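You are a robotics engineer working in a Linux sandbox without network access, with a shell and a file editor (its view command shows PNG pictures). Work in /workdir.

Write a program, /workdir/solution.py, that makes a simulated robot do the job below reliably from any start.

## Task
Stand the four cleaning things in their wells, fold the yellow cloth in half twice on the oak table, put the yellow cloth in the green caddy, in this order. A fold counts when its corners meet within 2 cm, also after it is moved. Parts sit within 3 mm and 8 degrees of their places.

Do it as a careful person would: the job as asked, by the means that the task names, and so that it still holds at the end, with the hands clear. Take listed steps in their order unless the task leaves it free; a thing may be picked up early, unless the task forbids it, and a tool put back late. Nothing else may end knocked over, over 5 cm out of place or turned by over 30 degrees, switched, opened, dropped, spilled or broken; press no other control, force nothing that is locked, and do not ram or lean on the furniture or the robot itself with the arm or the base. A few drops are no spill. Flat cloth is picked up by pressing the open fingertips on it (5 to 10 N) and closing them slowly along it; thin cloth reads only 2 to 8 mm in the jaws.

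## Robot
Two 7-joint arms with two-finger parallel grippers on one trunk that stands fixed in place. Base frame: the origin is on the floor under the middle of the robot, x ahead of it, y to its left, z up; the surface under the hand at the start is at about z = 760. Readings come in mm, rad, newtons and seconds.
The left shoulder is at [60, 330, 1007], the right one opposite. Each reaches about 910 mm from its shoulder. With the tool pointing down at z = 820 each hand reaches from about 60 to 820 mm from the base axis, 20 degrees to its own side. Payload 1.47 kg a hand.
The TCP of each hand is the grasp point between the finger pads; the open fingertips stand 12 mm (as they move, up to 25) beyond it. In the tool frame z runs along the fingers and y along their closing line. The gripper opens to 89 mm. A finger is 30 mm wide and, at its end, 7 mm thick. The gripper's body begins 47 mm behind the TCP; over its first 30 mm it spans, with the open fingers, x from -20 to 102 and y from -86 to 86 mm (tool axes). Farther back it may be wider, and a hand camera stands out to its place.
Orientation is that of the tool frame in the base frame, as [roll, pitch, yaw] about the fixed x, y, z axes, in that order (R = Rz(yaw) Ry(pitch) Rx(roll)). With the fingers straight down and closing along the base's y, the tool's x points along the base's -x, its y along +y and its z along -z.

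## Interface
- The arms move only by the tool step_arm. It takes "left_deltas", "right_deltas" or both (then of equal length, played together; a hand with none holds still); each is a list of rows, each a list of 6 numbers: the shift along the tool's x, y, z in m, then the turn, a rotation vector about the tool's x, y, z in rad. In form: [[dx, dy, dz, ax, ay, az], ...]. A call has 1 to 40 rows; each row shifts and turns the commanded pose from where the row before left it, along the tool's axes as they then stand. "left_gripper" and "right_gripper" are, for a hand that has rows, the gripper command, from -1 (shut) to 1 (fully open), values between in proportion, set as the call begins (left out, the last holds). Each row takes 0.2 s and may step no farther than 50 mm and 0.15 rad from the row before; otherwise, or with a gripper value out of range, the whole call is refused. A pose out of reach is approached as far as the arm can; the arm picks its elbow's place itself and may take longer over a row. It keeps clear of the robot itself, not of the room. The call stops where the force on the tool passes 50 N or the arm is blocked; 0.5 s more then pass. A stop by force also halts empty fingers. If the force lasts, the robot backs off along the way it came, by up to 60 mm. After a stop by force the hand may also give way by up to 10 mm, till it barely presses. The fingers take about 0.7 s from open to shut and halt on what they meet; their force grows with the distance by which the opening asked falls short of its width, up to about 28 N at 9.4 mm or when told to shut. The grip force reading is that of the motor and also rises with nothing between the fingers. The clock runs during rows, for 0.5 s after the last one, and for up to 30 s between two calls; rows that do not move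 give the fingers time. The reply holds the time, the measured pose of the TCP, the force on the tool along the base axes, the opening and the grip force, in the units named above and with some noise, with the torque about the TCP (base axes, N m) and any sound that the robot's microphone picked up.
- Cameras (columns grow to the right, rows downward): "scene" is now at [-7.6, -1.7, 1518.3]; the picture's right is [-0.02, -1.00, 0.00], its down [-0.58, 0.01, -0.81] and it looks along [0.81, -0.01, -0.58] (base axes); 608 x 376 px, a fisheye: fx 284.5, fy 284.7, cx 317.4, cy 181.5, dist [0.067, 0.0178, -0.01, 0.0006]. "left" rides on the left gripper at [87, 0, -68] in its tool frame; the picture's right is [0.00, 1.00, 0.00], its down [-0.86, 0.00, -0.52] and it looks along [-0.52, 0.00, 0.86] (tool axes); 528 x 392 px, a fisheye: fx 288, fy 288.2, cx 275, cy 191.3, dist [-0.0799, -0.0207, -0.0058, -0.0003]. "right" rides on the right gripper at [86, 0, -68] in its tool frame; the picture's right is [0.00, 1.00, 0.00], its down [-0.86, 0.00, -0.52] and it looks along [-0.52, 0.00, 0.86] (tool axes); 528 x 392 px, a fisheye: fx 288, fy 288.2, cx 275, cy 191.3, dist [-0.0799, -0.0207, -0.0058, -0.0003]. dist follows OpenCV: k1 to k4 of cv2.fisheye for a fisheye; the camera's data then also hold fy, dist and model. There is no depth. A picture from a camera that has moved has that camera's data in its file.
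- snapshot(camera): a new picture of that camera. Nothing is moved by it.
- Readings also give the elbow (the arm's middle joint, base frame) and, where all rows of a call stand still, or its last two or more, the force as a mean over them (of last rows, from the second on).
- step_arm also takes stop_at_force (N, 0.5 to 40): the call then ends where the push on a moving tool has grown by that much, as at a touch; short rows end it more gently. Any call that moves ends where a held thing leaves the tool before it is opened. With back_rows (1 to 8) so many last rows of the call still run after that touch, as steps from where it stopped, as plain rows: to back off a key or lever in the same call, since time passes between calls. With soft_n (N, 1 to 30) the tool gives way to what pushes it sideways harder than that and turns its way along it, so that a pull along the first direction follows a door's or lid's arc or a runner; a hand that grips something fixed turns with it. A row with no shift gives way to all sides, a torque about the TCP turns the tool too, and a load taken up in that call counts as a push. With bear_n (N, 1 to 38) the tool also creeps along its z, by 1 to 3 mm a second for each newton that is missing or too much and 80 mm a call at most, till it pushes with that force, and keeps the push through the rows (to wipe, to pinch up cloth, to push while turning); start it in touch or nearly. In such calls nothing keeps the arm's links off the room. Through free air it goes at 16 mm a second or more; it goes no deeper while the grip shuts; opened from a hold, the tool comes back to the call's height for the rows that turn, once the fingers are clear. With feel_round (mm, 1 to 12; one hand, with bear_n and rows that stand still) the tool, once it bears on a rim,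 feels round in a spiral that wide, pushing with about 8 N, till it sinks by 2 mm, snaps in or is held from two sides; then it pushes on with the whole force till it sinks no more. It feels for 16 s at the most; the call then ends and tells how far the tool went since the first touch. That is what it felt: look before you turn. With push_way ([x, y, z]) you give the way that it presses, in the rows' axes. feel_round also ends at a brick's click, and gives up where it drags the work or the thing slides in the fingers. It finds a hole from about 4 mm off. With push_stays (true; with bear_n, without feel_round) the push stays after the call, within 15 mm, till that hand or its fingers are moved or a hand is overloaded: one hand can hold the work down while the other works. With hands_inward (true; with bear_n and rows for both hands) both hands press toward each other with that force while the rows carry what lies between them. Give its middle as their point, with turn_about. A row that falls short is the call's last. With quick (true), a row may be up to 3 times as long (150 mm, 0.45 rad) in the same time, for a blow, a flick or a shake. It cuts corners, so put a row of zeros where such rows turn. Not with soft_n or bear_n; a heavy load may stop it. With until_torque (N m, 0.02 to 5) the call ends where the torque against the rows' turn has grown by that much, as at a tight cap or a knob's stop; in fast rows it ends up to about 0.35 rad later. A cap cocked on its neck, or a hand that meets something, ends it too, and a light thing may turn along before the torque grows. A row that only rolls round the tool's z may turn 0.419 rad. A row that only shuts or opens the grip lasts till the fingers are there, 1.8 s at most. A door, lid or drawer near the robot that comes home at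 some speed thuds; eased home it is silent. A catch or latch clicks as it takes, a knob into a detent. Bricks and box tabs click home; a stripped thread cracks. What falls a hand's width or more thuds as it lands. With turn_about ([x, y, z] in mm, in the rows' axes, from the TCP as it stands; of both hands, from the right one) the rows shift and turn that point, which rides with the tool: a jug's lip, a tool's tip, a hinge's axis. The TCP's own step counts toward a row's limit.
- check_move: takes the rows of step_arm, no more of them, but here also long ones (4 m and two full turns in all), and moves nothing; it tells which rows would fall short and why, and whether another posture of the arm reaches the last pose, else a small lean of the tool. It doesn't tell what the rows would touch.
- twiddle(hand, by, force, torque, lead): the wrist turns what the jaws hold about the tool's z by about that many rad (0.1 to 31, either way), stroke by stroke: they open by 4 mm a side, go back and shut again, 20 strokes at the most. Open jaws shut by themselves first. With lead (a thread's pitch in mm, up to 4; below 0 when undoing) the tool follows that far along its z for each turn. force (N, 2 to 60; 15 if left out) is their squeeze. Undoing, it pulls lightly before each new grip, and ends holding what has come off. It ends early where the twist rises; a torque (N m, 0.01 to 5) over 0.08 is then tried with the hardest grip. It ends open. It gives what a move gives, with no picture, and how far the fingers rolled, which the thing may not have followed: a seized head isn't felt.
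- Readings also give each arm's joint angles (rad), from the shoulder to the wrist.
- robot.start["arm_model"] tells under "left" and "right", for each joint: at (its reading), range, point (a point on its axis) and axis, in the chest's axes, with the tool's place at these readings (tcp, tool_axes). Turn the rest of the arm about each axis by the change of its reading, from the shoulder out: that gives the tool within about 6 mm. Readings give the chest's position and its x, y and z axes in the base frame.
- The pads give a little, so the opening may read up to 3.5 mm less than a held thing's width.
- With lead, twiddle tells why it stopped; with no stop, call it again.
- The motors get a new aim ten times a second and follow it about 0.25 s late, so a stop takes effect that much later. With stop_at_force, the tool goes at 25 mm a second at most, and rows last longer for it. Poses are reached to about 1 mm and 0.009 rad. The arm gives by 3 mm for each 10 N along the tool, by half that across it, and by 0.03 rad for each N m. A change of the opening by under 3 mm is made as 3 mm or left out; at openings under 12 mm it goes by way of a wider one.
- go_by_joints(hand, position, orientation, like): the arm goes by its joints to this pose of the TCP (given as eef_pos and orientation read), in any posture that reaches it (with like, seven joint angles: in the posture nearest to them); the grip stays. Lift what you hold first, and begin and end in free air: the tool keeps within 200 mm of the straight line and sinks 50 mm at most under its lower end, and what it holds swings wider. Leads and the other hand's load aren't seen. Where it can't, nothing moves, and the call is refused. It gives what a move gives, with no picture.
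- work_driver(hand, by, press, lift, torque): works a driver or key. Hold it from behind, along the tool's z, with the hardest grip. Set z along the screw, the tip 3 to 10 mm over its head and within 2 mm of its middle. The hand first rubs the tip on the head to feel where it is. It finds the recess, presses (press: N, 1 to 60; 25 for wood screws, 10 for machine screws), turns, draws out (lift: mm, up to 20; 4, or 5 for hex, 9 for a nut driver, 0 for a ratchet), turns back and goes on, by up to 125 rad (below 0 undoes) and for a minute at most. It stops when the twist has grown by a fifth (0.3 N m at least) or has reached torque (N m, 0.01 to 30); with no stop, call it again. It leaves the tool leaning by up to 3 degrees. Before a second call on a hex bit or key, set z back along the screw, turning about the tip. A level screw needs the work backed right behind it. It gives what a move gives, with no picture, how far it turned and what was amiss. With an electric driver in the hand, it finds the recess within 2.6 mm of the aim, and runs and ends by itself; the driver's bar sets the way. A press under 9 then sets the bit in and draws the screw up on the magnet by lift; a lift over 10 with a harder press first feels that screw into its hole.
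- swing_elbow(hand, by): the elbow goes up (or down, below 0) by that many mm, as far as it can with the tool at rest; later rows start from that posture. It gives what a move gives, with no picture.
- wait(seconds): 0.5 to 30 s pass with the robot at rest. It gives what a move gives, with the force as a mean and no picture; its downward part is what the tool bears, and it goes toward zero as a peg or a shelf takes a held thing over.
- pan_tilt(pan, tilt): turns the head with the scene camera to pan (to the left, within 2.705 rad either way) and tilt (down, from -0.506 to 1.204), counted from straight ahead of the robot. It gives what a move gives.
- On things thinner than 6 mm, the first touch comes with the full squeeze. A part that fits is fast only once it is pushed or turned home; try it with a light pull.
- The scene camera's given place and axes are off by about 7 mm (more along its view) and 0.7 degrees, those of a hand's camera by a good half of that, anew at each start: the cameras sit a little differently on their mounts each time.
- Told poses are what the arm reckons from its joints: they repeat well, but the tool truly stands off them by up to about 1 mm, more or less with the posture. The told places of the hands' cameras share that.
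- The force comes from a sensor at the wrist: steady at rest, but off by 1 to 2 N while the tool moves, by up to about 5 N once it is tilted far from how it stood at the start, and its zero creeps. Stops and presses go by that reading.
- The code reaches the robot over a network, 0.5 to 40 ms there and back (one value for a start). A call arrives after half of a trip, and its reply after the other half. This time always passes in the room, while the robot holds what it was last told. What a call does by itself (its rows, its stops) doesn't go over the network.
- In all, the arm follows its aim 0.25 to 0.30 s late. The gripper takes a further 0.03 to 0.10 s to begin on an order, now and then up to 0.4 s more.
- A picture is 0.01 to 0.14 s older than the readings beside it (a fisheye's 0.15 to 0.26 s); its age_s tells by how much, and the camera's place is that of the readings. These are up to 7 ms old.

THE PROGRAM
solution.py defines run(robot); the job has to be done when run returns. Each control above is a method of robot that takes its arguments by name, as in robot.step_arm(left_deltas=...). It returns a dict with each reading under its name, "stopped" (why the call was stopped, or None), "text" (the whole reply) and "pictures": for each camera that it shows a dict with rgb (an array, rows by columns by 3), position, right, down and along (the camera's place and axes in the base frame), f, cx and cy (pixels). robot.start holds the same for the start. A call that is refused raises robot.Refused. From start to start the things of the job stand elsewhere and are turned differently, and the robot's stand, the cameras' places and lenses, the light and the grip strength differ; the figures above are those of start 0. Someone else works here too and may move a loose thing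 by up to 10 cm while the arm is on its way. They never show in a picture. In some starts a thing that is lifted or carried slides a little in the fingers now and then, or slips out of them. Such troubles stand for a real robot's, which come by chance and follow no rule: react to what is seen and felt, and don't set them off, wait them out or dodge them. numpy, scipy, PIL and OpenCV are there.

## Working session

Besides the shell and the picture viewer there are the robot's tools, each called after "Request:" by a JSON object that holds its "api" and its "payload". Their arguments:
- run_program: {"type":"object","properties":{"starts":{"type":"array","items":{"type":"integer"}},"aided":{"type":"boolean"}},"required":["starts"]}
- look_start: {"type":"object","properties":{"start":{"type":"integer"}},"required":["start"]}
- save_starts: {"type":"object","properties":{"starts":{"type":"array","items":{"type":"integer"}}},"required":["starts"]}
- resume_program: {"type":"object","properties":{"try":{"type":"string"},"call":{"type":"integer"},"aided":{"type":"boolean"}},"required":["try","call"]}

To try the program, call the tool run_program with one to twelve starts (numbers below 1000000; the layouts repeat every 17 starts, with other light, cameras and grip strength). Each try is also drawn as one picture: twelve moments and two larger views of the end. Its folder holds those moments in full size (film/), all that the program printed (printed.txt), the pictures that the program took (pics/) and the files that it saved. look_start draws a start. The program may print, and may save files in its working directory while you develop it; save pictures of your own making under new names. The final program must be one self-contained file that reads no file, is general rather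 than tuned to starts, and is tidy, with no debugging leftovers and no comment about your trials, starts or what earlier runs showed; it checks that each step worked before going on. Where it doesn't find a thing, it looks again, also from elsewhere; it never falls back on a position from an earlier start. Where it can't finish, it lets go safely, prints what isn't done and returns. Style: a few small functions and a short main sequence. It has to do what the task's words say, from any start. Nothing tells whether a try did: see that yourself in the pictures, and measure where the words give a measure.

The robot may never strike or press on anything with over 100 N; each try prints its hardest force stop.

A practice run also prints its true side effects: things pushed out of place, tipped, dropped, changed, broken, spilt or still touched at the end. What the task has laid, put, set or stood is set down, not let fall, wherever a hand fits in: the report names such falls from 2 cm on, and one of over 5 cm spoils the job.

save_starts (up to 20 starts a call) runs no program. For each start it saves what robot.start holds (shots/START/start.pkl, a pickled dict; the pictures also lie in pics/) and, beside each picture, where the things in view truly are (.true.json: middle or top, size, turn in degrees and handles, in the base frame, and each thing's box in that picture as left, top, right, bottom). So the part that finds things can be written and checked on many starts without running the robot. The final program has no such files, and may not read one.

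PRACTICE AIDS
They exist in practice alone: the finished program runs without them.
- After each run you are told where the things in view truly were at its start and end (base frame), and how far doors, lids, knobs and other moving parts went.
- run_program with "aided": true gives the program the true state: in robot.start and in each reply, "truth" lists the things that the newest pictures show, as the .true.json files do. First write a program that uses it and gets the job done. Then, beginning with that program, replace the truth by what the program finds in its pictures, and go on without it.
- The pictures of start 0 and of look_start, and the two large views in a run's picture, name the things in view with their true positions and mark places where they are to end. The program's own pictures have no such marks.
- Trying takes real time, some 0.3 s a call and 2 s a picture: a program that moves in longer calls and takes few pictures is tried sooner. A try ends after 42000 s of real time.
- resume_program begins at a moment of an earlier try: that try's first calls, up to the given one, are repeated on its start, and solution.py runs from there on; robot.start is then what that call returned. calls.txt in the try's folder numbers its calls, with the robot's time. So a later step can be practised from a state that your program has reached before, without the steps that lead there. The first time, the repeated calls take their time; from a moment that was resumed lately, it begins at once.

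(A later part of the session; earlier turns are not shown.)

Request:
{"api": "run_program", "payload": {"starts": [9,6,16,1,4,5,7,8,10,12,26,23], "aided": true}}

```text
start 9: the program ran to its end; ended at 463 s after 288 calls; force stops 0; side effects: none; picture: runs/093_start9/film.png
truly, at the start (base frame, mm): green caddy middle [589.0, 88.0, 773.0], turned -104.0 degrees; screen spray middle [508.0, 404.0, 818.0], turned 110.0 degrees; alcohol bottle middle [564.0, 286.0, 805.0], turned -66.0 degrees; swab tube middle [493.0, 274.0, 804.0], turned 23.0 degrees; lens brush middle [748.0, 409.0, 805.0], turned -86.0 degrees; yellow cloth middle [632.0, -227.0, 776.0], its own corners [[601.0, -157.0, 761.0], [595.0, -242.0, 761.0], [652.0, -354.0, 775.0], [689.0, -143.0, 761.0]], 26% lying open; green caddy top [582.0, 60.0, 764.0], turned -104.0 degrees; fan tester switch middle [755.0, 8.0, 788.0], turned to -9.0 degrees (shut -9.0, open 9.0); fan tester middle [790.0, 0.0, 776.0], turned -90.0 degrees
truly, at the end (base frame, mm): green caddy middle [591.0, 86.0, 773.0], turned -105.0 degrees; screen spray middle [679.0, 160.0, 822.0], turned 85.0 degrees; alcohol bottle middle [626.0, 174.0, 809.0], turned -125.0 degrees; swab tube middle [579.0, 186.0, 808.0], turned 32.0 degrees; lens brush middle [540.0, 197.0, 809.0], turned -152.0 degrees; yellow cloth middle [632.0, -227.0, 776.0], its own corners [[601.0, -157.0, 761.0], [595.0, -242.0, 761.0], [652.0, -354.0, 775.0], [689.0, -143.0, 761.0]], 26% lying open; oak table top [970.0, -370.0, 760.0], turned -90.0 degrees; green caddy top [583.0, 58.0, 764.0], turned -105.0 degrees; cover screw middle [615.0, -688.0, 799.0], turned -94.0 degrees; cover screw middle [655.0, -691.0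, 799.0], turned -94.0 degrees; brick cover middle [630.0, -765.0, 797.0], turned -94.0 degrees; cross screwdriver middle [505.0, -780.0, 775.0], turned -88.0 degrees; grey power brick middle [630.0, -765.0, 777.0], turned -94.0 degrees; parts dish middle [765.0, -540.0, 770.0], turned -90.0 degrees; cover screw middle [605.0, -840.0, 799.0], turned -94.0 degrees; cover screw middle [644.0, -842.0, 799.0], turned -94.0 degrees
truly, parts that move: fan tester switch turns from -9 (shut) to 9 (open) degrees: -9 at the start, -9 to -9 on the way, -9 at the end; current dial turns from 0 (shut) to 240 (open) degrees: -0 at the start, -0 to -0 on the way, -0 at the end; load switch turns from -9 (shut) to 9 (open) degrees: -9 at the start, -9 to -9 on the way, -9 at the end
Done.

start 6: the program ran to its end; ended at 579 s after 331 calls; force stops 0; side effects: cc spray on the floor; picture: runs/093_start6/film.png
truly, at the start (base frame, mm): green caddy middle [534.0, 80.0, 773.0], turned -98.0 degrees; screen spray middle [402.0, 386.0, 818.0], turned -33.0 degrees; alcohol bottle middle [500.0, 369.0, 805.0], turned 42.0 degrees; swab tube middle [550.0, 303.0, 804.0], turned 35.0 degrees; lens brush middle [695.0, 321.0, 805.0], turned -124.0 degrees; yellow cloth middle [468.0, -270.0, 774.0], its own corners [[474.0, -204.0, 768.0], [436.0, -270.0, 761.0], [483.0, -402.0, 761.0], [534.0, -187.0, 761.0]], 27% lying open; green caddy top [529.0, 51.0, 764.0], turned -98.0 degrees; fan tester switch middle [705.0, -42.0, 788.0], turned to -9.0 degrees (shut -9.0, open 9.0); fan tester middle [740.0, -50.0, 776.0], turned -90.0 degrees; mains connector middle [715.0, 74.0, 767.0], turned 0.0 degrees; fan tester battery middle [782.0, -50.0, 771.0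], turned -90.0 degrees; current dial middle [827.0, 23.0, 825.0], turned to -0.0 degrees (shut 0.0, open 240.0)
truly, at the end (base frame, mm): green caddy middle [539.0, 77.0, 773.0], turned -97.0 degrees; screen spray middle [403.0, 78.0, 17.0], turned 153.0 degrees; alcohol bottle middle [561.0, 170.0, 809.0], turned 61.0 degrees; swab tube middle [514.0, 175.0, 808.0], turned 39.0 degrees; lens brush middle [473.0, 179.0, 809.0], turned -141.0 degrees; yellow cloth middle [468.0, -270.0, 774.0], its own corners [[474.0, -204.0, 768.0], [436.0, -270.0, 761.0], [483.0, -402.0, 761.0], [534.0, -187.0, 761.0]], 27% lying open; green caddy top [536.0, 49.0, 764.0], turned -97.0 degrees; fan tester switch middle [705.0, -42.0, 788.0], turned to -9.0 degrees (shut -9.0, open 9.0); cover screw middle [565.0, -738.0, 799.0], turned -94.0 degrees; cover screw middle [605.0, -741.0, 799.0], turned -94.0 degrees; fan tester middle [740.0, -50.0, 776.0], turned -90.0 degrees; parts dish middle [715.0, -590.0, 770.0], turned -90.0 degrees; current dial middle [827.0, 23.0, 825.0], turned to -0.0 degrees (shut 0.0, open 240.0); fan tester battery middle [782.0, -50.0, 771.0], turned -90.0 degrees; mains connector middle [715.0, 74.0, 767.0], turned 0.0 degrees; brick cover middle [580.0, -815.0, 797.0], turned -94.0 degrees
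truly, parts that move: fan tester switch turns from -9 (shut) to 9 (open) degrees: -9 at the start, -9 to -9 on the way, -9 at the end; current dial turns from 0 (shut) to 240 (open) degrees: -0 at the start, -0 to -0 on the way, -0 at the end; load switch turns from -9 (shut) to 9 (open) degrees: -9 at the start, -9 to -9 on the way, -9 at the end
Not done: standing the cleaning things in their wells (the screen spray is nowhere to be seen).

start 16: the program ran to its end; ended at 628 s after 357 calls; force stops 0; side effects: none; picture: runs/093_start16/film.png
truly, at the start (base frame, mm): green caddy middle [585.0, 153.0, 773.0], turned -90.0 degrees; screen spray middle [722.0, 419.0, 818.0], turned 24.0 degrees; alcohol bottle middle [572.0, 388.0, 805.0], turned 172.0 degrees; swab tube middle [737.0, 303.0, 804.0], turned 143.0 degrees; lens brush middle [657.0, 381.0, 805.0], turned -113.0 degrees; yellow cloth middle [564.0, -162.0, 775.0], its own corners [[593.0, -96.0, 765.0], [531.0, -148.0, 761.0], [517.0, -283.0, 761.0], [671.0, -125.0, 761.0]], 29% lying open; green caddy top [585.0, 124.0, 764.0], turned -90.0 degrees; fan tester switch middle [755.0, 8.0, 788.0], turned to -9.0 degrees (shut -9.0, open 9.0)
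truly, at the end (base frame, mm): green caddy middle [585.0, 156.0, 773.0], turned -90.0 degrees; screen spray middle [653.0, 249.0, 822.0], turned -100.0 degrees; alcohol bottle middle [597.0, 249.0, 809.0], turned -167.0 degrees; swab tube middle [549.0, 249.0, 808.0], turned 150.0 degrees; lens brush middle [508.0, 249.0, 809.0], turned 9.0 degrees; yellow cloth middle [564.0, -162.0, 775.0], its own corners [[593.0, -96.0, 765.0], [531.0, -148.0, 761.0], [517.0, -283.0, 761.0], [671.0, -125.0, 761.0]], 29% lying open; oak table top [970.0, -370.0, 760.0], turned -90.0 degrees; green caddy top [585.0, 127.0, 764.0], turned -90.0 degrees; cover screw middle [615.0, -688.0, 799.0], turned -94.0 degrees; cover screw middle [655.0, -691.0, 799.0], turned -94.0 degrees; brick cover middle [630.0, -765.0, 797.0], turned -94.0 degrees; cross screwdriver middle [505.0, -780.0, 775.0], turned -88.0 degrees; grey power brick middle [630.0, -765.0, 777.0], turned -94.0 degrees; parts dish middle [765.0, -540.0, 770.0], turned -90.0 degrees; cover screw middle [605.0, -840.0, 799.0], turned -94.0 degrees; cover screw middle [644.0, -842.0, 799.0], turned -94.0 degrees
truly, parts that move: fan tester switch turns from -9 (shut) to 9 (open) degrees: -9 at the start, -9 to -9 on the way, -9 at the end; current dial turns from 0 (shut) to 240 (open) degrees: -0 at the start, -0 to -0 on the way, -0 at the end; load switch turns from -9 (shut) to 9 (open) degrees: -9 at the start, -9 to -9 on the way, -9 at the end; power block switch turns from -9 (shut) to 9 (open) degrees: -9 at the start, -9 to -9 on the way, -9 at the end
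Done.

start 1: the program ran to its end; ended at 206 s after 126 calls; force stops 0; side effects: cc spirit on the floor; picture: runs/093_start1/film.png
truly, at the start (base frame, mm): green caddy middle [561.0, 137.0, 773.0], turned 74.0 degrees; screen spray middle [745.0, 388.0, 818.0], turned -130.0 degrees; alcohol bottle middle [471.0, 366.0, 805.0], turned 39.0 degrees; swab tube middle [521.0, 478.0, 804.0], turned 45.0 degrees; lens brush middle [592.0, 329.0, 805.0], turned -108.0 degrees; yellow cloth middle [640.0, -189.0, 777.0], its own corners [[630.0, -119.0, 775.0], [603.0, -195.0, 761.0], [634.0, -328.0, 761.0], [720.0, -107.0, 761.0]], 31% lying open; green caddy top [569.0, 165.0, 764.0], turned 74.0 degrees; fan tester switch middle [755.0, 58.0, 788.0], turned to -9.0 degrees (shut -9.0, open 9.0); fan tester middle [791.0, 50.0, 776.0], turned -90.0 degrees
truly, at the end (base frame, mm): green caddy middle [561.0, 137.0, 773.0], turned 74.0 degrees; screen spray middle [471.0, 65.0, 822.0], turned -168.0 degrees; swab tube middle [521.0, 478.0, 804.0], turned 45.0 degrees; lens brush middle [592.0, 329.0, 805.0], turned -108.0 degrees; yellow cloth middle [640.0, -189.0, 777.0], its own corners [[630.0, -119.0, 775.0], [603.0, -195.0, 761.0], [634.0, -328.0, 761.0], [720.0, -107.0, 761.0]], 31% lying open; green caddy top [569.0, 165.0, 764.0], turned 74.0 degrees; cover screw middle [615.0, -638.0, 799.0], turned -94.0 degrees; cover screw middle [655.0, -641.0, 799.0], turned -94.0 degrees; brick cover middle [630.0, -715.0, 797.0], turned -94.0 degrees; cross screwdriver middle [505.0, -730.0, 775.0], turned -88.0 degrees; grey power brick middle [630.0, -715.0, 777.0], turned -94.0 degrees; fan tester switch middle [755.0,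 58.0, 788.0], turned to -9.0 degrees (shut -9.0, open 9.0); cover screw middle [605.0, -790.0, 799.0], turned -94.0 degrees; cover screw middle [644.0, -792.0, 799.0], turned -94.0 degrees; fan tester middle [791.0, 50.0, 776.0], turned -90.0 degrees; parts dish middle [765.0, -490.0, 770.0], turned -90.0 degrees
truly, parts that move: fan tester switch turns from -9 (shut) to 9 (open) degrees: -9 at the start, -9 to -9 on the way, -9 at the end; current dial turns from 0 (shut) to 240 (open) degrees: -0 at the start, -0 to -0 on the way, -0 at the end; load switch turns from -9 (shut) to 9 (open) degrees: -9 at the start, -9 to -9 on the way, -9 at the end
Not done: standing the cleaning things in their wells (the alcohol bottle is nowhere to be seen).

start 4: the program ran to its end; ended at 332 s after 191 calls; force stops 0; side effects: none; picture: runs/093_start4/film.png
truly, at the start (base frame, mm): green caddy middle [454.0, 161.0, 773.0], turned -90.0 degrees; screen spray middle [701.0, 235.0, 818.0], turned 43.0 degrees; alcohol bottle middle [397.0, 371.0, 805.0], turned -63.0 degrees; swab tube middle [456.0, 377.0, 804.0], turned -136.0 degrees; lens brush middle [696.0, 388.0, 805.0], turned -99.0 degrees; yellow cloth middle [473.0, -270.0, 777.0], its own corners [[504.0, -208.0, 761.0], [432.0, -256.0, 761.0], [405.0, -385.0, 761.0], [579.0, -250.0, 761.0]], 27% lying open; green caddy top [454.0, 132.0, 764.0], turned -90.0 degrees; mains connector middle [665.0, 123.0, 767.0], turned 0.0 degrees; fan tester switch middle [655.0, 8.0, 788.0], turned to -9.0 degrees (shut -9.0, open 9.0); fan tester middle [690.0, 0.0, 776.0], turned -90.0 degrees; load switch middle [779.0, 131.0, 818.0], turned to -9.0 degrees (shut -9.0, open 9.0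)
truly, at the end (base frame, mm): green caddy middle [455.0, 161.0, 773.0], turned -91.0 degrees; screen spray middle [523.0, 253.0, 822.0], turned 55.0 degrees; alcohol bottle middle [468.0, 254.0, 809.0], turned 30.0 degrees; swab tube middle [420.0, 255.0, 808.0], turned -146.0 degrees; lens brush middle [378.0, 256.0, 809.0], turned -141.0 degrees; yellow cloth middle [473.0, -270.0, 777.0], its own corners [[504.0, -208.0, 761.0], [432.0, -256.0, 761.0], [405.0, -385.0, 761.0], [579.0, -250.0, 761.0]], 27% lying open; oak table top [870.0, -370.0, 760.0], turned -90.0 degrees; green caddy top [455.0, 132.0, 764.0], turned -91.0 degrees; cover screw middle [515.0, -688.0, 799.0], turned -94.0 degrees; cover screw middle [555.0, -691.0, 799.0], turned -94.0 degrees; parts dish middle [665.0, -540.0, 770.0], turned -90.0 degrees; brick cover middle [530.0, -765.0, 797.0], turned -94.0 degrees; mains connector middle [665.0, 123.0, 767.0], turned 0.0 degrees; grey power brick middle [530.0, -765.0, 777.0], turned -94.0 degrees; fan tester switch middle [655.0, 8.0, 788.0], turned to -9.0 degrees (shut -9.0, open 9.0); fan tester middle [690.0, 0.0, 776.0], turned -90.0 degrees
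truly, parts that move: fan tester switch turns from -9 (shut) to 9 (open) degrees: -9 at the start, -9 to -9 on the way, -9 at the end; load switch turns from -9 (shut) to 9 (open) degrees: -9 at the start, -9 to -9 on the way, -9 at the end; current dial turns from 0 (shut) to 240 (open) degrees: -0 at the start, -0 to -0 on the way, -0 at the end; power block switch turns from -9 (shut) to 9 (open) degrees: -9 at the start, -9 to -9 on the way, -9 at the end
Done.

start 5: the program ran to its end; ended at 491 s after 289 calls; force stops 0; side effects: cc spirit on the floor; picture: runs/093_start5/film.png
truly, at the start (base frame, mm): green caddy middle [532.0, 247.0, 773.0], turned -172.0 degrees; screen spray middle [577.0, 442.0, 818.0], turned 170.0 degrees; alcohol bottle middle [724.0, 472.0, 805.0], turned -3.0 degrees; swab tube middle [482.0, 467.0, 804.0], turned 84.0 degrees; lens brush middle [716.0, 394.0, 805.0], turned -84.0 degrees; yellow cloth middle [547.0, -99.0, 777.0], its own corners [[581.0, -36.0, 768.0], [516.0, -81.0, 761.0], [515.0, -222.0, 761.0], [649.0, -79.0, 762.0]], 25% lying open; green caddy top [503.0, 243.0, 764.0], turned -172.0 degrees; fan tester switch middle [705.0, 58.0, 788.0], turned to -9.0 degrees (shut -9.0, open 9.0); fan tester middle [741.0, 50.0, 776.0], turned -90.0 degrees; mains connector middle [715.0, 173.0, 767.0], turned 0.0 degrees; fan tester battery middle [782.0, 50.0, 771.0], turned -90.0 degrees; current dial middle [827.0, 123.0, 825.0], turned to -0.0 degrees (shut 0.0, open 240.0)
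truly, at the end (base frame, mm): green caddy middle [541.0, 243.0, 773.0], turned -172.0 degrees; swab tube middle [629.0, 293.0, 808.0], turned -118.0 degrees; yellow cloth middle [547.0, -99.0, 777.0], its own corners [[581.0, -36.0, 768.0], [516.0, -81.0, 761.0], [515.0, -222.0, 761.0], [649.0, -79.0, 762.0]], 25% lying open; oak table top [920.0, -320.0, 760.0], turned -90.0 degrees; green caddy top [512.0, 239.0, 764.0], turned -172.0 degrees; current dial middle [827.0, 123.0, 825.0], turned to -0.0 degrees (shut 0.0, open 240.0); fan tester switch middle [705.0, 58.0, 788.0], turned to -9.0 degrees (shut -9.0, open 9.0); load switch middle [829.0, 181.0, 818.0], turned to -9.0 degrees (shut -9.0, open 9.0); fan tester battery middle [782.0, 50.0, 771.0], turned -90.0 degrees; fan tester middle [741.0, 50.0, 776.0], turned -90.0 degrees; cover screw middle [565.0, -638.0, 799.0], turned -94.0 degrees; cover screw middle [605.0, -641.0, 799.0], turned -94.0 degrees; load tester middle [864.0, 150.0, 789.0], turned -90.0 degrees; brick cover middle [580.0, -715.0, 797.0], turned -94.0 degrees; grey power brick middle [580.0, -715.0, 777.0], turned -94.0 degrees; quiet fan middle [919.0, -74.0, 765.0], turned 93.0 degrees
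truly, parts that move: fan tester switch turns from -9 (shut) to 9 (open) degrees: -9 at the start, -9 to -9 on the way, -9 at the end; current dial turns from 0 (shut) to 240 (open) degrees: -0 at the start, -0 to -0 on the way, -0 at the end; load switch turns from -9 (shut) to 9 (open) degrees: -9 at the start, -9 to -9 on the way, -9 at the end; power block switch turns from -9 (shut) to 9 (open) degrees: -9 at the start, -9 to -9 on the way, -9 at the end
Not done: standing the cleaning things in their wells (the alcohol bottle cannot be picked up).

start 7: the program ran to its end; ended at 402 s after 233 calls; force stops 0; side effects: none; picture: runs/093_start7/film.png
truly, at the start (base frame, mm): green caddy middle [597.0, 51.0, 773.0], turned -94.0 degrees; screen spray middle [697.0, 237.0, 818.0], turned 176.0 degrees; alcohol bottle middle [568.0, 318.0, 805.0], turned 33.0 degrees; swab tube middle [778.0, 268.0, 804.0], turned -141.0 degrees; lens brush middle [610.0, 215.0, 805.0], turned -107.0 degrees; yellow cloth middle [598.0, -306.0, 774.0], its own corners [[617.0, -236.0, 761.0], [557.0, -301.0, 761.0], [596.0, -440.0, 761.0], [692.0, -270.0, 761.0]], 25% lying open; green caddy top [595.0, 22.0, 764.0], turned -94.0 degrees
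truly, at the end (base frame, mm): green caddy middle [598.0, 51.0, 773.0], turned -94.0 degrees; screen spray middle [671.0, 140.0, 822.0], turned 165.0 degrees; alcohol bottle middle [616.0, 144.0, 809.0], turned 20.0 degrees; swab tube middle [567.0, 146.0, 808.0], turned -138.0 degrees; lens brush middle [526.0, 149.0, 809.0], turned -5.0 degrees; yellow cloth middle [598.0, -306.0, 774.0], its own corners [[617.0, -236.0, 761.0], [557.0, -301.0, 761.0], [596.0, -440.0, 761.0], [692.0, -270.0, 761.0]], 25% lying open; oak table top [970.0, -420.0, 760.0], turned -90.0 degrees; green caddy top [596.0, 22.0, 764.0], turned -94.0 degrees; cover screw middle [615.0, -738.0, 799.0], turned -94.0 degrees; cover screw middle [655.0, -741.0, 799.0], turned -94.0 degrees; parts dish middle [765.0, -590.0, 770.0], turned -90.0 degrees; brick cover middle [630.0, -815.0, 797.0], turned -94.0 degrees; cross screwdriver middle [505.0, -830.0, 775.0], turned -88.0 degrees; grey power brick middle [630.0, -815.0, 777.0], turned -94.0 degrees; mains connector middle [765.0, 73.0, 767.0], turned 0.0 degrees; cover screw middle [605.0, -890.0, 799.0], turned -94.0 degrees
truly, parts that move: fan tester switch turns from -9 (shut) to 9 (open) degrees: -9 at the start, -9 to -9 on the way, -9 at the end; current dial turns from 0 (shut) to 240 (open) degrees: -0 at the start, -0 to -0 on the way, -0 at the end; load switch turns from -9 (shut) to 9 (open) degrees: -9 at the start, -9 to -9 on the way, -9 at the end; power block switch turns from -9 (shut) to 9 (open) degrees: -9 at the start, -9 to -9 on the way, -9 at the end
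Done.

start 8: the program ran to its end; ended at 381 s after 217 calls; force stops 0; side effects: none; picture: runs/093_start8/film.png
truly, at the start (base frame, mm): green caddy middle [640.0, 100.0, 773.0], turned -86.0 degrees; screen spray middle [625.0, 379.0, 818.0], turned 126.0 degrees; alcohol bottle middle [735.0, 457.0, 805.0], turned -103.0 degrees; swab tube middle [537.0, 500.0, 804.0], turned 22.0 degrees; lens brush middle [742.0, 324.0, 805.0], turned -67.0 degrees; yellow cloth middle [684.0, -161.0, 776.0], its own corners [[696.0, -92.0, 765.0], [648.0, -161.0, 761.0], [686.0, -289.0, 767.0], [781.0, -112.0, 761.0]], 25% lying open; green caddy top [642.0, 71.0, 764.0], turned -86.0 degrees
truly, at the end (base frame, mm): green caddy middle [641.0, 99.0, 773.0], turned -86.0 degrees; screen spray middle [701.0, 198.0, 822.0], turned 110.0 degrees; alcohol bottle middle [646.0, 193.0, 809.0], turned 174.0 degrees; swab tube middle [598.0, 191.0, 808.0], turned 6.0 degrees; lens brush middle [557.0, 188.0, 809.0], turned -82.0 degrees; yellow cloth middle [684.0, -161.0, 776.0], its own corners [[696.0, -92.0, 765.0], [648.0, -161.0, 761.0], [686.0, -289.0, 767.0], [781.0, -112.0, 761.0]], 25% lying open; oak table top [1020.0, -320.0, 760.0], turned -90.0 degrees; green caddy top [643.0, 70.0, 764.0], turned -86.0 degrees; cover screw middle [665.0, -638.0, 799.0], turned -94.0 degrees; cover screw middle [705.0, -641.0, 799.0], turned -94.0 degrees; cross screwdriver middle [555.0, -730.0, 775.0], turned -88.0 degrees; brick cover middle [680.0, -715.0, 797.0], turned -94.0 degrees; grey power brick middle [680.0, -715.0, 777.0], turned -94.0 degrees; cover screw middle [655.0, -790.0, 799.0], turned -94.0 degrees; cover screw middle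 [694.0, -792.0, 799.0], turned -94.0 degrees; parts dish middle [815.0, -490.0, 770.0], turned -90.0 degrees
truly, parts that move: fan tester switch turns from -9 (shut) to 9 (open) degrees: -9 at the start, -9 to -9 on the way, -9 at the end; current dial turns from 0 (shut) to 240 (open) degrees: -0 at the start, -0 to -0 on the way, -0 at the end; load switch turns from -9 (shut) to 9 (open) degrees: -9 at the start, -9 to -9 on the way, -9 at the end
Done.

start 10: the program ran to its end; ended at 586 s after 323 calls; force stops 0; side effects: none; picture: runs/093_start10/film.png
truly, at the start (base frame, mm): green caddy middle [552.0, 147.0, 773.0], turned -91.0 degrees; screen spray middle [729.0, 434.0, 818.0], turned 142.0 degrees; alcohol bottle middle [712.0, 151.0, 805.0], turned 37.0 degrees; swab tube middle [567.0, 341.0, 804.0], turned -79.0 degrees; lens brush middle [691.0, 222.0, 805.0], turned -98.0 degrees; yellow cloth middle [577.0, -186.0, 776.0], its own corners [[580.0, -130.0, 769.0], [535.0, -189.0, 761.0], [580.0, -310.0, 761.0], [661.0, -107.0, 761.0]], 27% lying open; green caddy top [551.0, 118.0, 764.0], turned -91.0 degrees; fan tester switch middle [755.0, 8.0, 788.0], turned to -9.0 degrees (shut -9.0, open 9.0); fan tester middle [790.0, 0.0, 776.0], turned -90.0 degrees
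truly, at the end (base frame, mm): green caddy middle [554.0, 147.0, 773.0], turned -91.0 degrees; screen spray middle [622.0, 240.0, 822.0], turned 124.0 degrees; alcohol bottle middle [566.0, 240.0, 809.0], turned -92.0 degrees; swab tube middle [519.0, 241.0, 808.0], turned 70.0 degrees; lens brush middle [478.0, 242.0, 809.0], turned -82.0 degrees; yellow cloth middle [577.0, -186.0, 776.0], its own corners [[580.0, -130.0, 769.0], [535.0, -189.0, 761.0], [580.0, -310.0, 761.0], [661.0, -107.0, 761.0]], 27% lying open; oak table top [970.0, -370.0, 760.0], turned -90.0 degrees; green caddy top [553.0, 118.0, 764.0], turned -91.0 degrees; cover screw middle [615.0, -688.0, 799.0], turned -94.0 degrees; cover screw middle [655.0, -691.0, 799.0], turned -94.0 degrees; brick cover middle [630.0, -765.0, 797.0], turned -94.0 degrees; cross screwdriver middle [505.0, -780.0, 775.0], turned -88.0 degrees; grey power brick middle [630.0, -765.0, 777.0], turned -94.0 degrees; parts dish middle [765.0, -540.0, 770.0], turned -90.0 degrees; cover screw middle [605.0, -840.0, 799.0], turned -94.0 degrees; cover screw middle [644.0, -842.0, 799.0], turned -94.0 degrees
truly, parts that move: fan tester switch turns from -9 (shut) to 9 (open) degrees: -9 at the start, -9 to -9 on the way, -9 at the end; current dial turns from 0 (shut) to 240 (open) degrees: -0 at the start, -0 to -0 on the way, -0 at the end; load switch turns from -9 (shut) to 9 (open) degrees: -9 at the start, -9 to -9 on the way, -9 at the end
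Done.

start 12: the program ran to its end; ended at 212 s after 127 calls; force stops 0; side effects: cc swabs on the floor; picture: runs/093_start12/film.png
truly, at the start (base frame, mm): green caddy middle [568.0, -21.0, 773.0], turned -81.0 degrees; screen spray middle [751.0, 321.0, 818.0], turned 107.0 degrees; alcohol bottle middle [546.0, 352.0, 805.0], turned 34.0 degrees; swab tube middle [536.0, 206.0, 804.0], turned 127.0 degrees; lens brush middle [669.0, 215.0, 805.0], turned -100.0 degrees; yellow cloth middle [608.0, -329.0, 776.0], its own corners [[602.0, -260.0, 770.0], [571.0, -327.0, 761.0], [608.0, -451.0, 764.0], [700.0, -263.0, 761.0]], 27% lying open; green caddy top [573.0, -50.0, 764.0], turned -81.0 degrees; fan tester switch middle [755.0, -42.0, 788.0], turned to -9.0 degrees (shut -9.0, open 9.0)
truly, at the end (base frame, mm): green caddy middle [568.0, -21.0, 773.0], turned -80.0 degrees; screen spray middle [751.0, 321.0, 818.0], turned 107.0 degrees; alcohol bottle middle [546.0, 353.0, 805.0], turned 35.0 degrees; lens brush middle [474.0, 58.0, 809.0], turned -106.0 degrees; yellow cloth middle [608.0, -329.0, 776.0], its own corners [[602.0, -260.0, 770.0], [571.0, -327.0, 761.0], [608.0, -451.0, 764.0], [700.0, -263.0, 761.0]], 27% lying open; green caddy top [572.0, -50.0, 764.0], turned -80.0 degrees; cover screw middle [615.0, -738.0, 799.0], turned -94.0 degrees; fan tester switch middle [755.0, -42.0, 788.0], turned to -9.0 degrees (shut -9.0, open 9.0); cover screw middle [655.0, -741.0, 799.0], turned -94.0 degrees; fan tester middle [790.0, -50.0, 776.0], turned -90.0 degrees; parts dish middle [765.0, -590.0, 770.0], turned -90.0 degrees; mains connector middle [765.0, 73.0, 767.0], turned 0.0 degrees; brick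 cover middle [630.0, -815.0, 797.0], turned -94.0 degrees; fan tester battery middle [832.0, -50.0, 771.0], turned -90.0 degrees; current dial middle [877.0, 23.0, 825.0], turned to -0.0 degrees (shut 0.0, open 240.0); cross screwdriver middle [505.0, -830.0, 775.0], turned -88.0 degrees
truly, parts that move: fan tester switch turns from -9 (shut) to 9 (open) degrees: -9 at the start, -9 to -9 on the way, -9 at the end; load switch turns from -9 (shut) to 9 (open) degrees: -9 at the start, -9 to -9 on the way, -9 at the end; current dial turns from 0 (shut) to 240 (open) degrees: -0 at the start, -0 to -0 on the way, -0 at the end
Not done: standing the cleaning things in their wells (the swab tube is nowhere to be seen).

start 26: the program ran to its end; ended at 456 s after 266 calls; force stops 0; side effects: none; picture: runs/093_start26/film.png
truly, at the start (base frame, mm): green caddy middle [589.0, 88.0, 773.0], turned -104.0 degrees; screen spray middle [508.0, 404.0, 818.0], turned 110.0 degrees; alcohol bottle middle [564.0, 286.0, 805.0], turned -66.0 degrees; swab tube middle [493.0, 274.0, 804.0], turned 23.0 degrees; lens brush middle [748.0, 409.0, 805.0], turned -86.0 degrees; yellow cloth middle [632.0, -227.0, 776.0], its own corners [[601.0, -157.0, 761.0], [595.0, -242.0, 761.0], [652.0, -354.0, 775.0], [689.0, -143.0, 761.0]], 26% lying open; green caddy top [582.0, 60.0, 764.0], turned -104.0 degrees; fan tester switch middle [755.0, 8.0, 788.0], turned to -9.0 degrees (shut -9.0, open 9.0)
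truly, at the end (base frame, mm): green caddy middle [592.0, 87.0, 773.0], turned -104.0 degrees; screen spray middle [679.0, 162.0, 822.0], turned 85.0 degrees; alcohol bottle middle [625.0, 176.0, 809.0], turned 9.0 degrees; swab tube middle [578.0, 187.0, 808.0], turned 32.0 degrees; lens brush middle [538.0, 196.0, 809.0], turned -151.0 degrees; yellow cloth middle [632.0, -227.0, 776.0], its own corners [[601.0, -157.0, 761.0], [595.0, -242.0, 761.0], [652.0, -354.0, 775.0], [689.0, -143.0, 761.0]], 26% lying open; oak table top [970.0, -370.0, 760.0], turned -90.0 degrees; green caddy top [585.0, 58.0, 764.0], turned -104.0 degrees; cover screw middle [615.0, -688.0, 799.0], turned -94.0 degrees; cover screw middle [655.0, -691.0, 799.0], turned -94.0 degrees; brick cover middle [630.0, -765.0, 797.0], turned -94.0 degrees; cross screwdriver middle [505.0, -780.0, 775.0], turned -88.0 degrees; grey power brick middle [630.0, -765.0, 777.0], turned -94.0 degrees; parts dish middle [765.0, -540.0, 770.0], turned -90.0 degrees; cover screw middle [605.0, -840.0, 799.0], turned -94.0 degrees; cover screw middle [644.0, -842.0, 799.0], turned -94.0 degrees
truly, parts that move: fan tester switch turns from -9 (shut) to 9 (open) degrees: -9 at the start, -9 to -9 on the way, -9 at the end; current dial turns from 0 (shut) to 240 (open) degrees: -0 at the start, -0 to -0 on the way, -0 at the end; load switch turns from -9 (shut) to 9 (open) degrees: -9 at the start, -9 to -9 on the way, -9 at the end
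Done.

start 23: the program ran to its end; ended at 727 s after 392 calls; force stops 0; side effects: none; picture: runs/093_start23/film.png
truly, at the start (base frame, mm): green caddy middle [534.0, 80.0, 773.0], turned -98.0 degrees; screen spray middle [402.0, 386.0, 818.0], turned -33.0 degrees; alcohol bottle middle [500.0, 369.0, 805.0], turned 42.0 degrees; swab tube middle [550.0, 303.0, 804.0], turned 35.0 degrees; lens brush middle [695.0, 321.0, 805.0], turned -124.0 degrees; yellow cloth middle [468.0, -270.0, 774.0], its own corners [[473.0, -204.0, 768.0], [436.0, -271.0, 761.0], [483.0, -402.0, 761.0], [534.0, -187.0, 761.0]], 27% lying open; green caddy top [529.0, 51.0, 764.0], turned -98.0 degrees; fan tester switch middle [705.0, -42.0, 788.0], turned to -9.0 degrees (shut -9.0, open 9.0); fan tester middle [740.0, -50.0, 776.0], turned -90.0 degrees; mains connector middle [715.0, 73.0, 767.0], turned 0.0 degrees; fan tester battery middle [782.0, -50.0, 771.0], turned -90.0 degrees; mains lead middle [879.0, 292.0, 778.0]; current dial middle [827.0, 23.0, 825.0], turned to -0.0 degrees (shut 0.0, open 240.0)
truly, at the end (base frame, mm): green caddy middle [537.0, 83.0, 773.0], turned -98.0 degrees; screen spray middle [616.0, 167.0, 822.0], turned -59.0 degrees; alcohol bottle middle [562.0, 175.0, 809.0], turned -86.0 degrees; swab tube middle [514.0, 181.0, 808.0], turned 8.0 degrees; lens brush middle [473.0, 187.0, 809.0], turned 174.0 degrees; yellow cloth middle [468.0, -270.0, 774.0], its own corners [[473.0, -204.0, 768.0], [436.0, -271.0, 761.0], [483.0, -402.0, 761.0], [534.0, -187.0, 761.0]], 27% lying open; oak table top [920.0, -420.0, 760.0], turned -90.0 degrees; green caddy top [533.0, 54.0, 764.0], turned -98.0 degrees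; cover screw middle [565.0, -738.0, 799.0], turned -94.0 degrees; cover screw middle [605.0, -741.0, 799.0], turned -94.0 degrees; parts dish middle [715.0, -590.0, 770.0], turned -90.0 degrees; brick cover middle [580.0, -815.0, 797.0], turned -94.0 degrees; mains connector middle [715.0, 73.0, 767.0], turned 0.0 degrees; grey power brick middle [580.0, -815.0, 777.0], turned -94.0 degrees; cross screwdriver middle [455.0, -830.0, 775.0], turned -88.0 degrees; fan tester switch middle [705.0, -42.0, 788.0], turned to -9.0 degrees (shut -9.0, open 9.0)
truly, parts that move: fan tester switch turns from -9 (shut) to 9 (open) degrees: -9 at the start, -9 to -9 on the way, -9 at the end; current dial turns from 0 (shut) to 240 (open) degrees: -0 at the start, -0 to -0 on the way, -0 at the end; load switch turns from -9 (shut) to 9 (open) degrees: -9 at the start, -9 to -9 on the way, -9 at the end; power block switch turns from -9 (shut) to 9 (open) degrees: -9 at the start, -9 to -9 on the way, -9 at the end
Done.
```

```bash
cd /workdir; for s in 1 12; do echo == $s; grep -A1 DROP runs/093_start$s/log.txt | cut -c1-150 | tail -2; done;  for s in 6 5; do echo == $s; tac runs/093_start$s/log.txt | sed '/DROP/q' | tac | cut -c1-215 | sed 's/stopped in row.*pose now l//' | head -34; done
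```

```text
== 1
DROP alcohol bottle -0.08 [472.3, 365.5, 976.3]
in_well alcohol bottle -> False T [271.0, 235.0, 14.0] 91 c 61 t 91.1
== 12
DROP swab tube -0.19 [535.3, 207.0, 983.0]
in_well swab tube -> False T [254.0, 278.0, 12.0] 90 c 62 t 97.3
== 6
DROP screen spray -0.22 [401.1, 384.8, 997.0]
in_well screen spray -> False T [403.0, 78.0, 17.0] 91 c 266 t 462.1
look_for screen spray -> [None, None] T [403.0, 78.0, 17.0] 91 c 275 t 475.8
look_for screen spray -> [None, None] T [403.0, 78.0, 17.0] 91 c 284 t 492.4
look_for screen spray -> [None, None] T [403.0, 78.0, 17.0] 91 c 293 t 509.1
look_for screen spray -> [None, None] T [403.0, 78.0, 17.0] 91 c 302 t 525.5
look_for screen spray -> [None, None] T [403.0, 78.0, 17.0] 91 c 311 t 543.7
look_for screen spray -> [None, None] T [403.0, 78.0, 17.0] 91 c 320 t 560.1
look_for screen spray -> [None, None] T [403.0, 78.0, 17.0] 91 c 329 t 577.0
XX locate Failed('the screen spray is nowhere to be seen') line [713] l[611.7, -58.2, 1027.8] F[-0.2, 1.6, 0.0] w0.0 r[540.1, -559.8, 1000.5] F[0.1, -0.3, -0.6] w0.0 T [403.0, 78.0, 17.0] 91 c 329
XX pick_item Failed('the screen spray is nowhere to be seen') line [724, 713] l[611.7, -58.2, 1027.8] F[-0.2, 1.6, 0.0] w0.0 r[540.1, -559.8, 1000.5] F[0.1, -0.3, -0.6] w0.0 T [403.0, 78.0, 17.0] 91 c 329
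XX stand_items Failed('the screen spray is nowhere to be seen') line [800, 789, 724, 713] l[611.7, -58.2, 1027.8] F[-0.2, 1.6, 0.0] w0.0 r[540.1, -559.8, 1000.5] F[0.1, -0.3, -0.6] w0.0 c 329
let_go -> None c 331 t 579.3
FINAL T [[474, -204, 768], [436, -270, 761], [483, -402, 761], [534, -187, 761]] gaps [63, 140, 76, 221] max 221 0.27 ['T', [539.0, 77.0], 4.59]
END t 579.3 wall 695
== 5
DROP alcohol bottle -0.02 [720.1, 470.3, 975.6]
in_well alcohol bottle -> False T [831.0, 633.0, 15.0] 90 c 161 t 277.5
look_for alcohol bottle -> [None, None] T [831.0, 633.0, 15.0] 90 c 170 t 291.4
look_for alcohol bottle -> [None, None] T [831.0, 633.0, 15.0] 90 c 179 t 308.0
look_for alcohol bottle -> [None, None] T [831.0, 633.0, 15.0] 90 c 188 t 324.6
look_for alcohol bottle -> [None, None] T [831.0, 633.0, 15.0] 90 c 197 t 341.8
look_for alcohol bottle -> [None, None] T [831.0, 633.0, 15.0] 90 c 206 t 358.5
look_for alcohol bottle -> [[771.4, 64.8, 760.0], None] T [831.0, 633.0, 15.0] 90 c 215 t 374.8
look_for alcohol bottle -> [[774.9, 62.7, 760.0], None] T [831.0, 633.0, 15.0] 90 c 224 t 391.3
locate alcohol bottle -> [774.9, 62.7, 760.0] T [831.0, 633.0, 15.0] 90 c 224 t 391.3
look_for alcohol bottle -> [[775.3, 62.0, 760.0], None] T [831.0, 633.0, 15.0] 90 c 236 t 409.6
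locate alcohol bottle -> [775.3, 62.0, 760.0] T [831.0, 633.0, 15.0] 90 c 236 t 409.6
look_for alcohol bottle -> [[775.3, 61.9, 760.0], None] T [831.0, 633.0, 15.0] 90 c 248 t 428.0
locate alcohol bottle -> [775.3, 61.9, 760.0] T [831.0, 633.0, 15.0] 90 c 248 t 428.0
look_for alcohol bottle -> [[775.5, 62.0, 760.0], None] T [831.0, 633.0, 15.0] 90 c 260 t 446.3
locate alcohol bottle -> [775.5, 62.0, 760.0] T [831.0, 633.0, 15.0] 90 c 260 t 446.3
look_for alcohol bottle -> [[775.3, 61.9, 760.0], None] T [831.0, 633.0, 15.0] 90 c 272 t 464.7
locate alcohol bottle -> [775.3, 61.9, 760.0] T [831.0, 633.0, 15.0] 90 c 272 t 464.7
look_for alcohol bottle -> [[775.3, 62.1, 760.0], None] T [831.0, 633.0, 15.0] 90 c 284 t 483.0
locate alcohol bottle -> [775.3, 62.1, 760.0] T [831.0, 633.0, 15.0] 90 c 284 t 483.0
XX pick_item Failed('the alcohol bottle cannot be picked up') line [740] l[775.4, 61.7, 919.9] F[0.1, -1.6, -0.7] w49.9 r[540.0, -560.0, 999.7] F[-0.6, -0.3, -0.4] w0.0 T [831.0, 633.0, 15.0] 90 c 287
XX stand_items Failed('the alcohol bottle cannot be picked up') line [800, 789, 740] l[775.4, 61.7, 919.9] F[0.1, -1.6, -0.7] w49.9 r[540.0, -560.0, 999.7] F[-0.6, -0.3, -0.4] w0.0 c 287
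let_go -> None c 289 t 490.7
FINAL T [[581, -36, 768], [516, -81, 761], [515, -222, 761], [649, -79, 762]] gaps [81, 141, 79, 196] max 197 0.25 ['T', [541.0, 243.0], 3.28]
END t 490.7 wall 592
```

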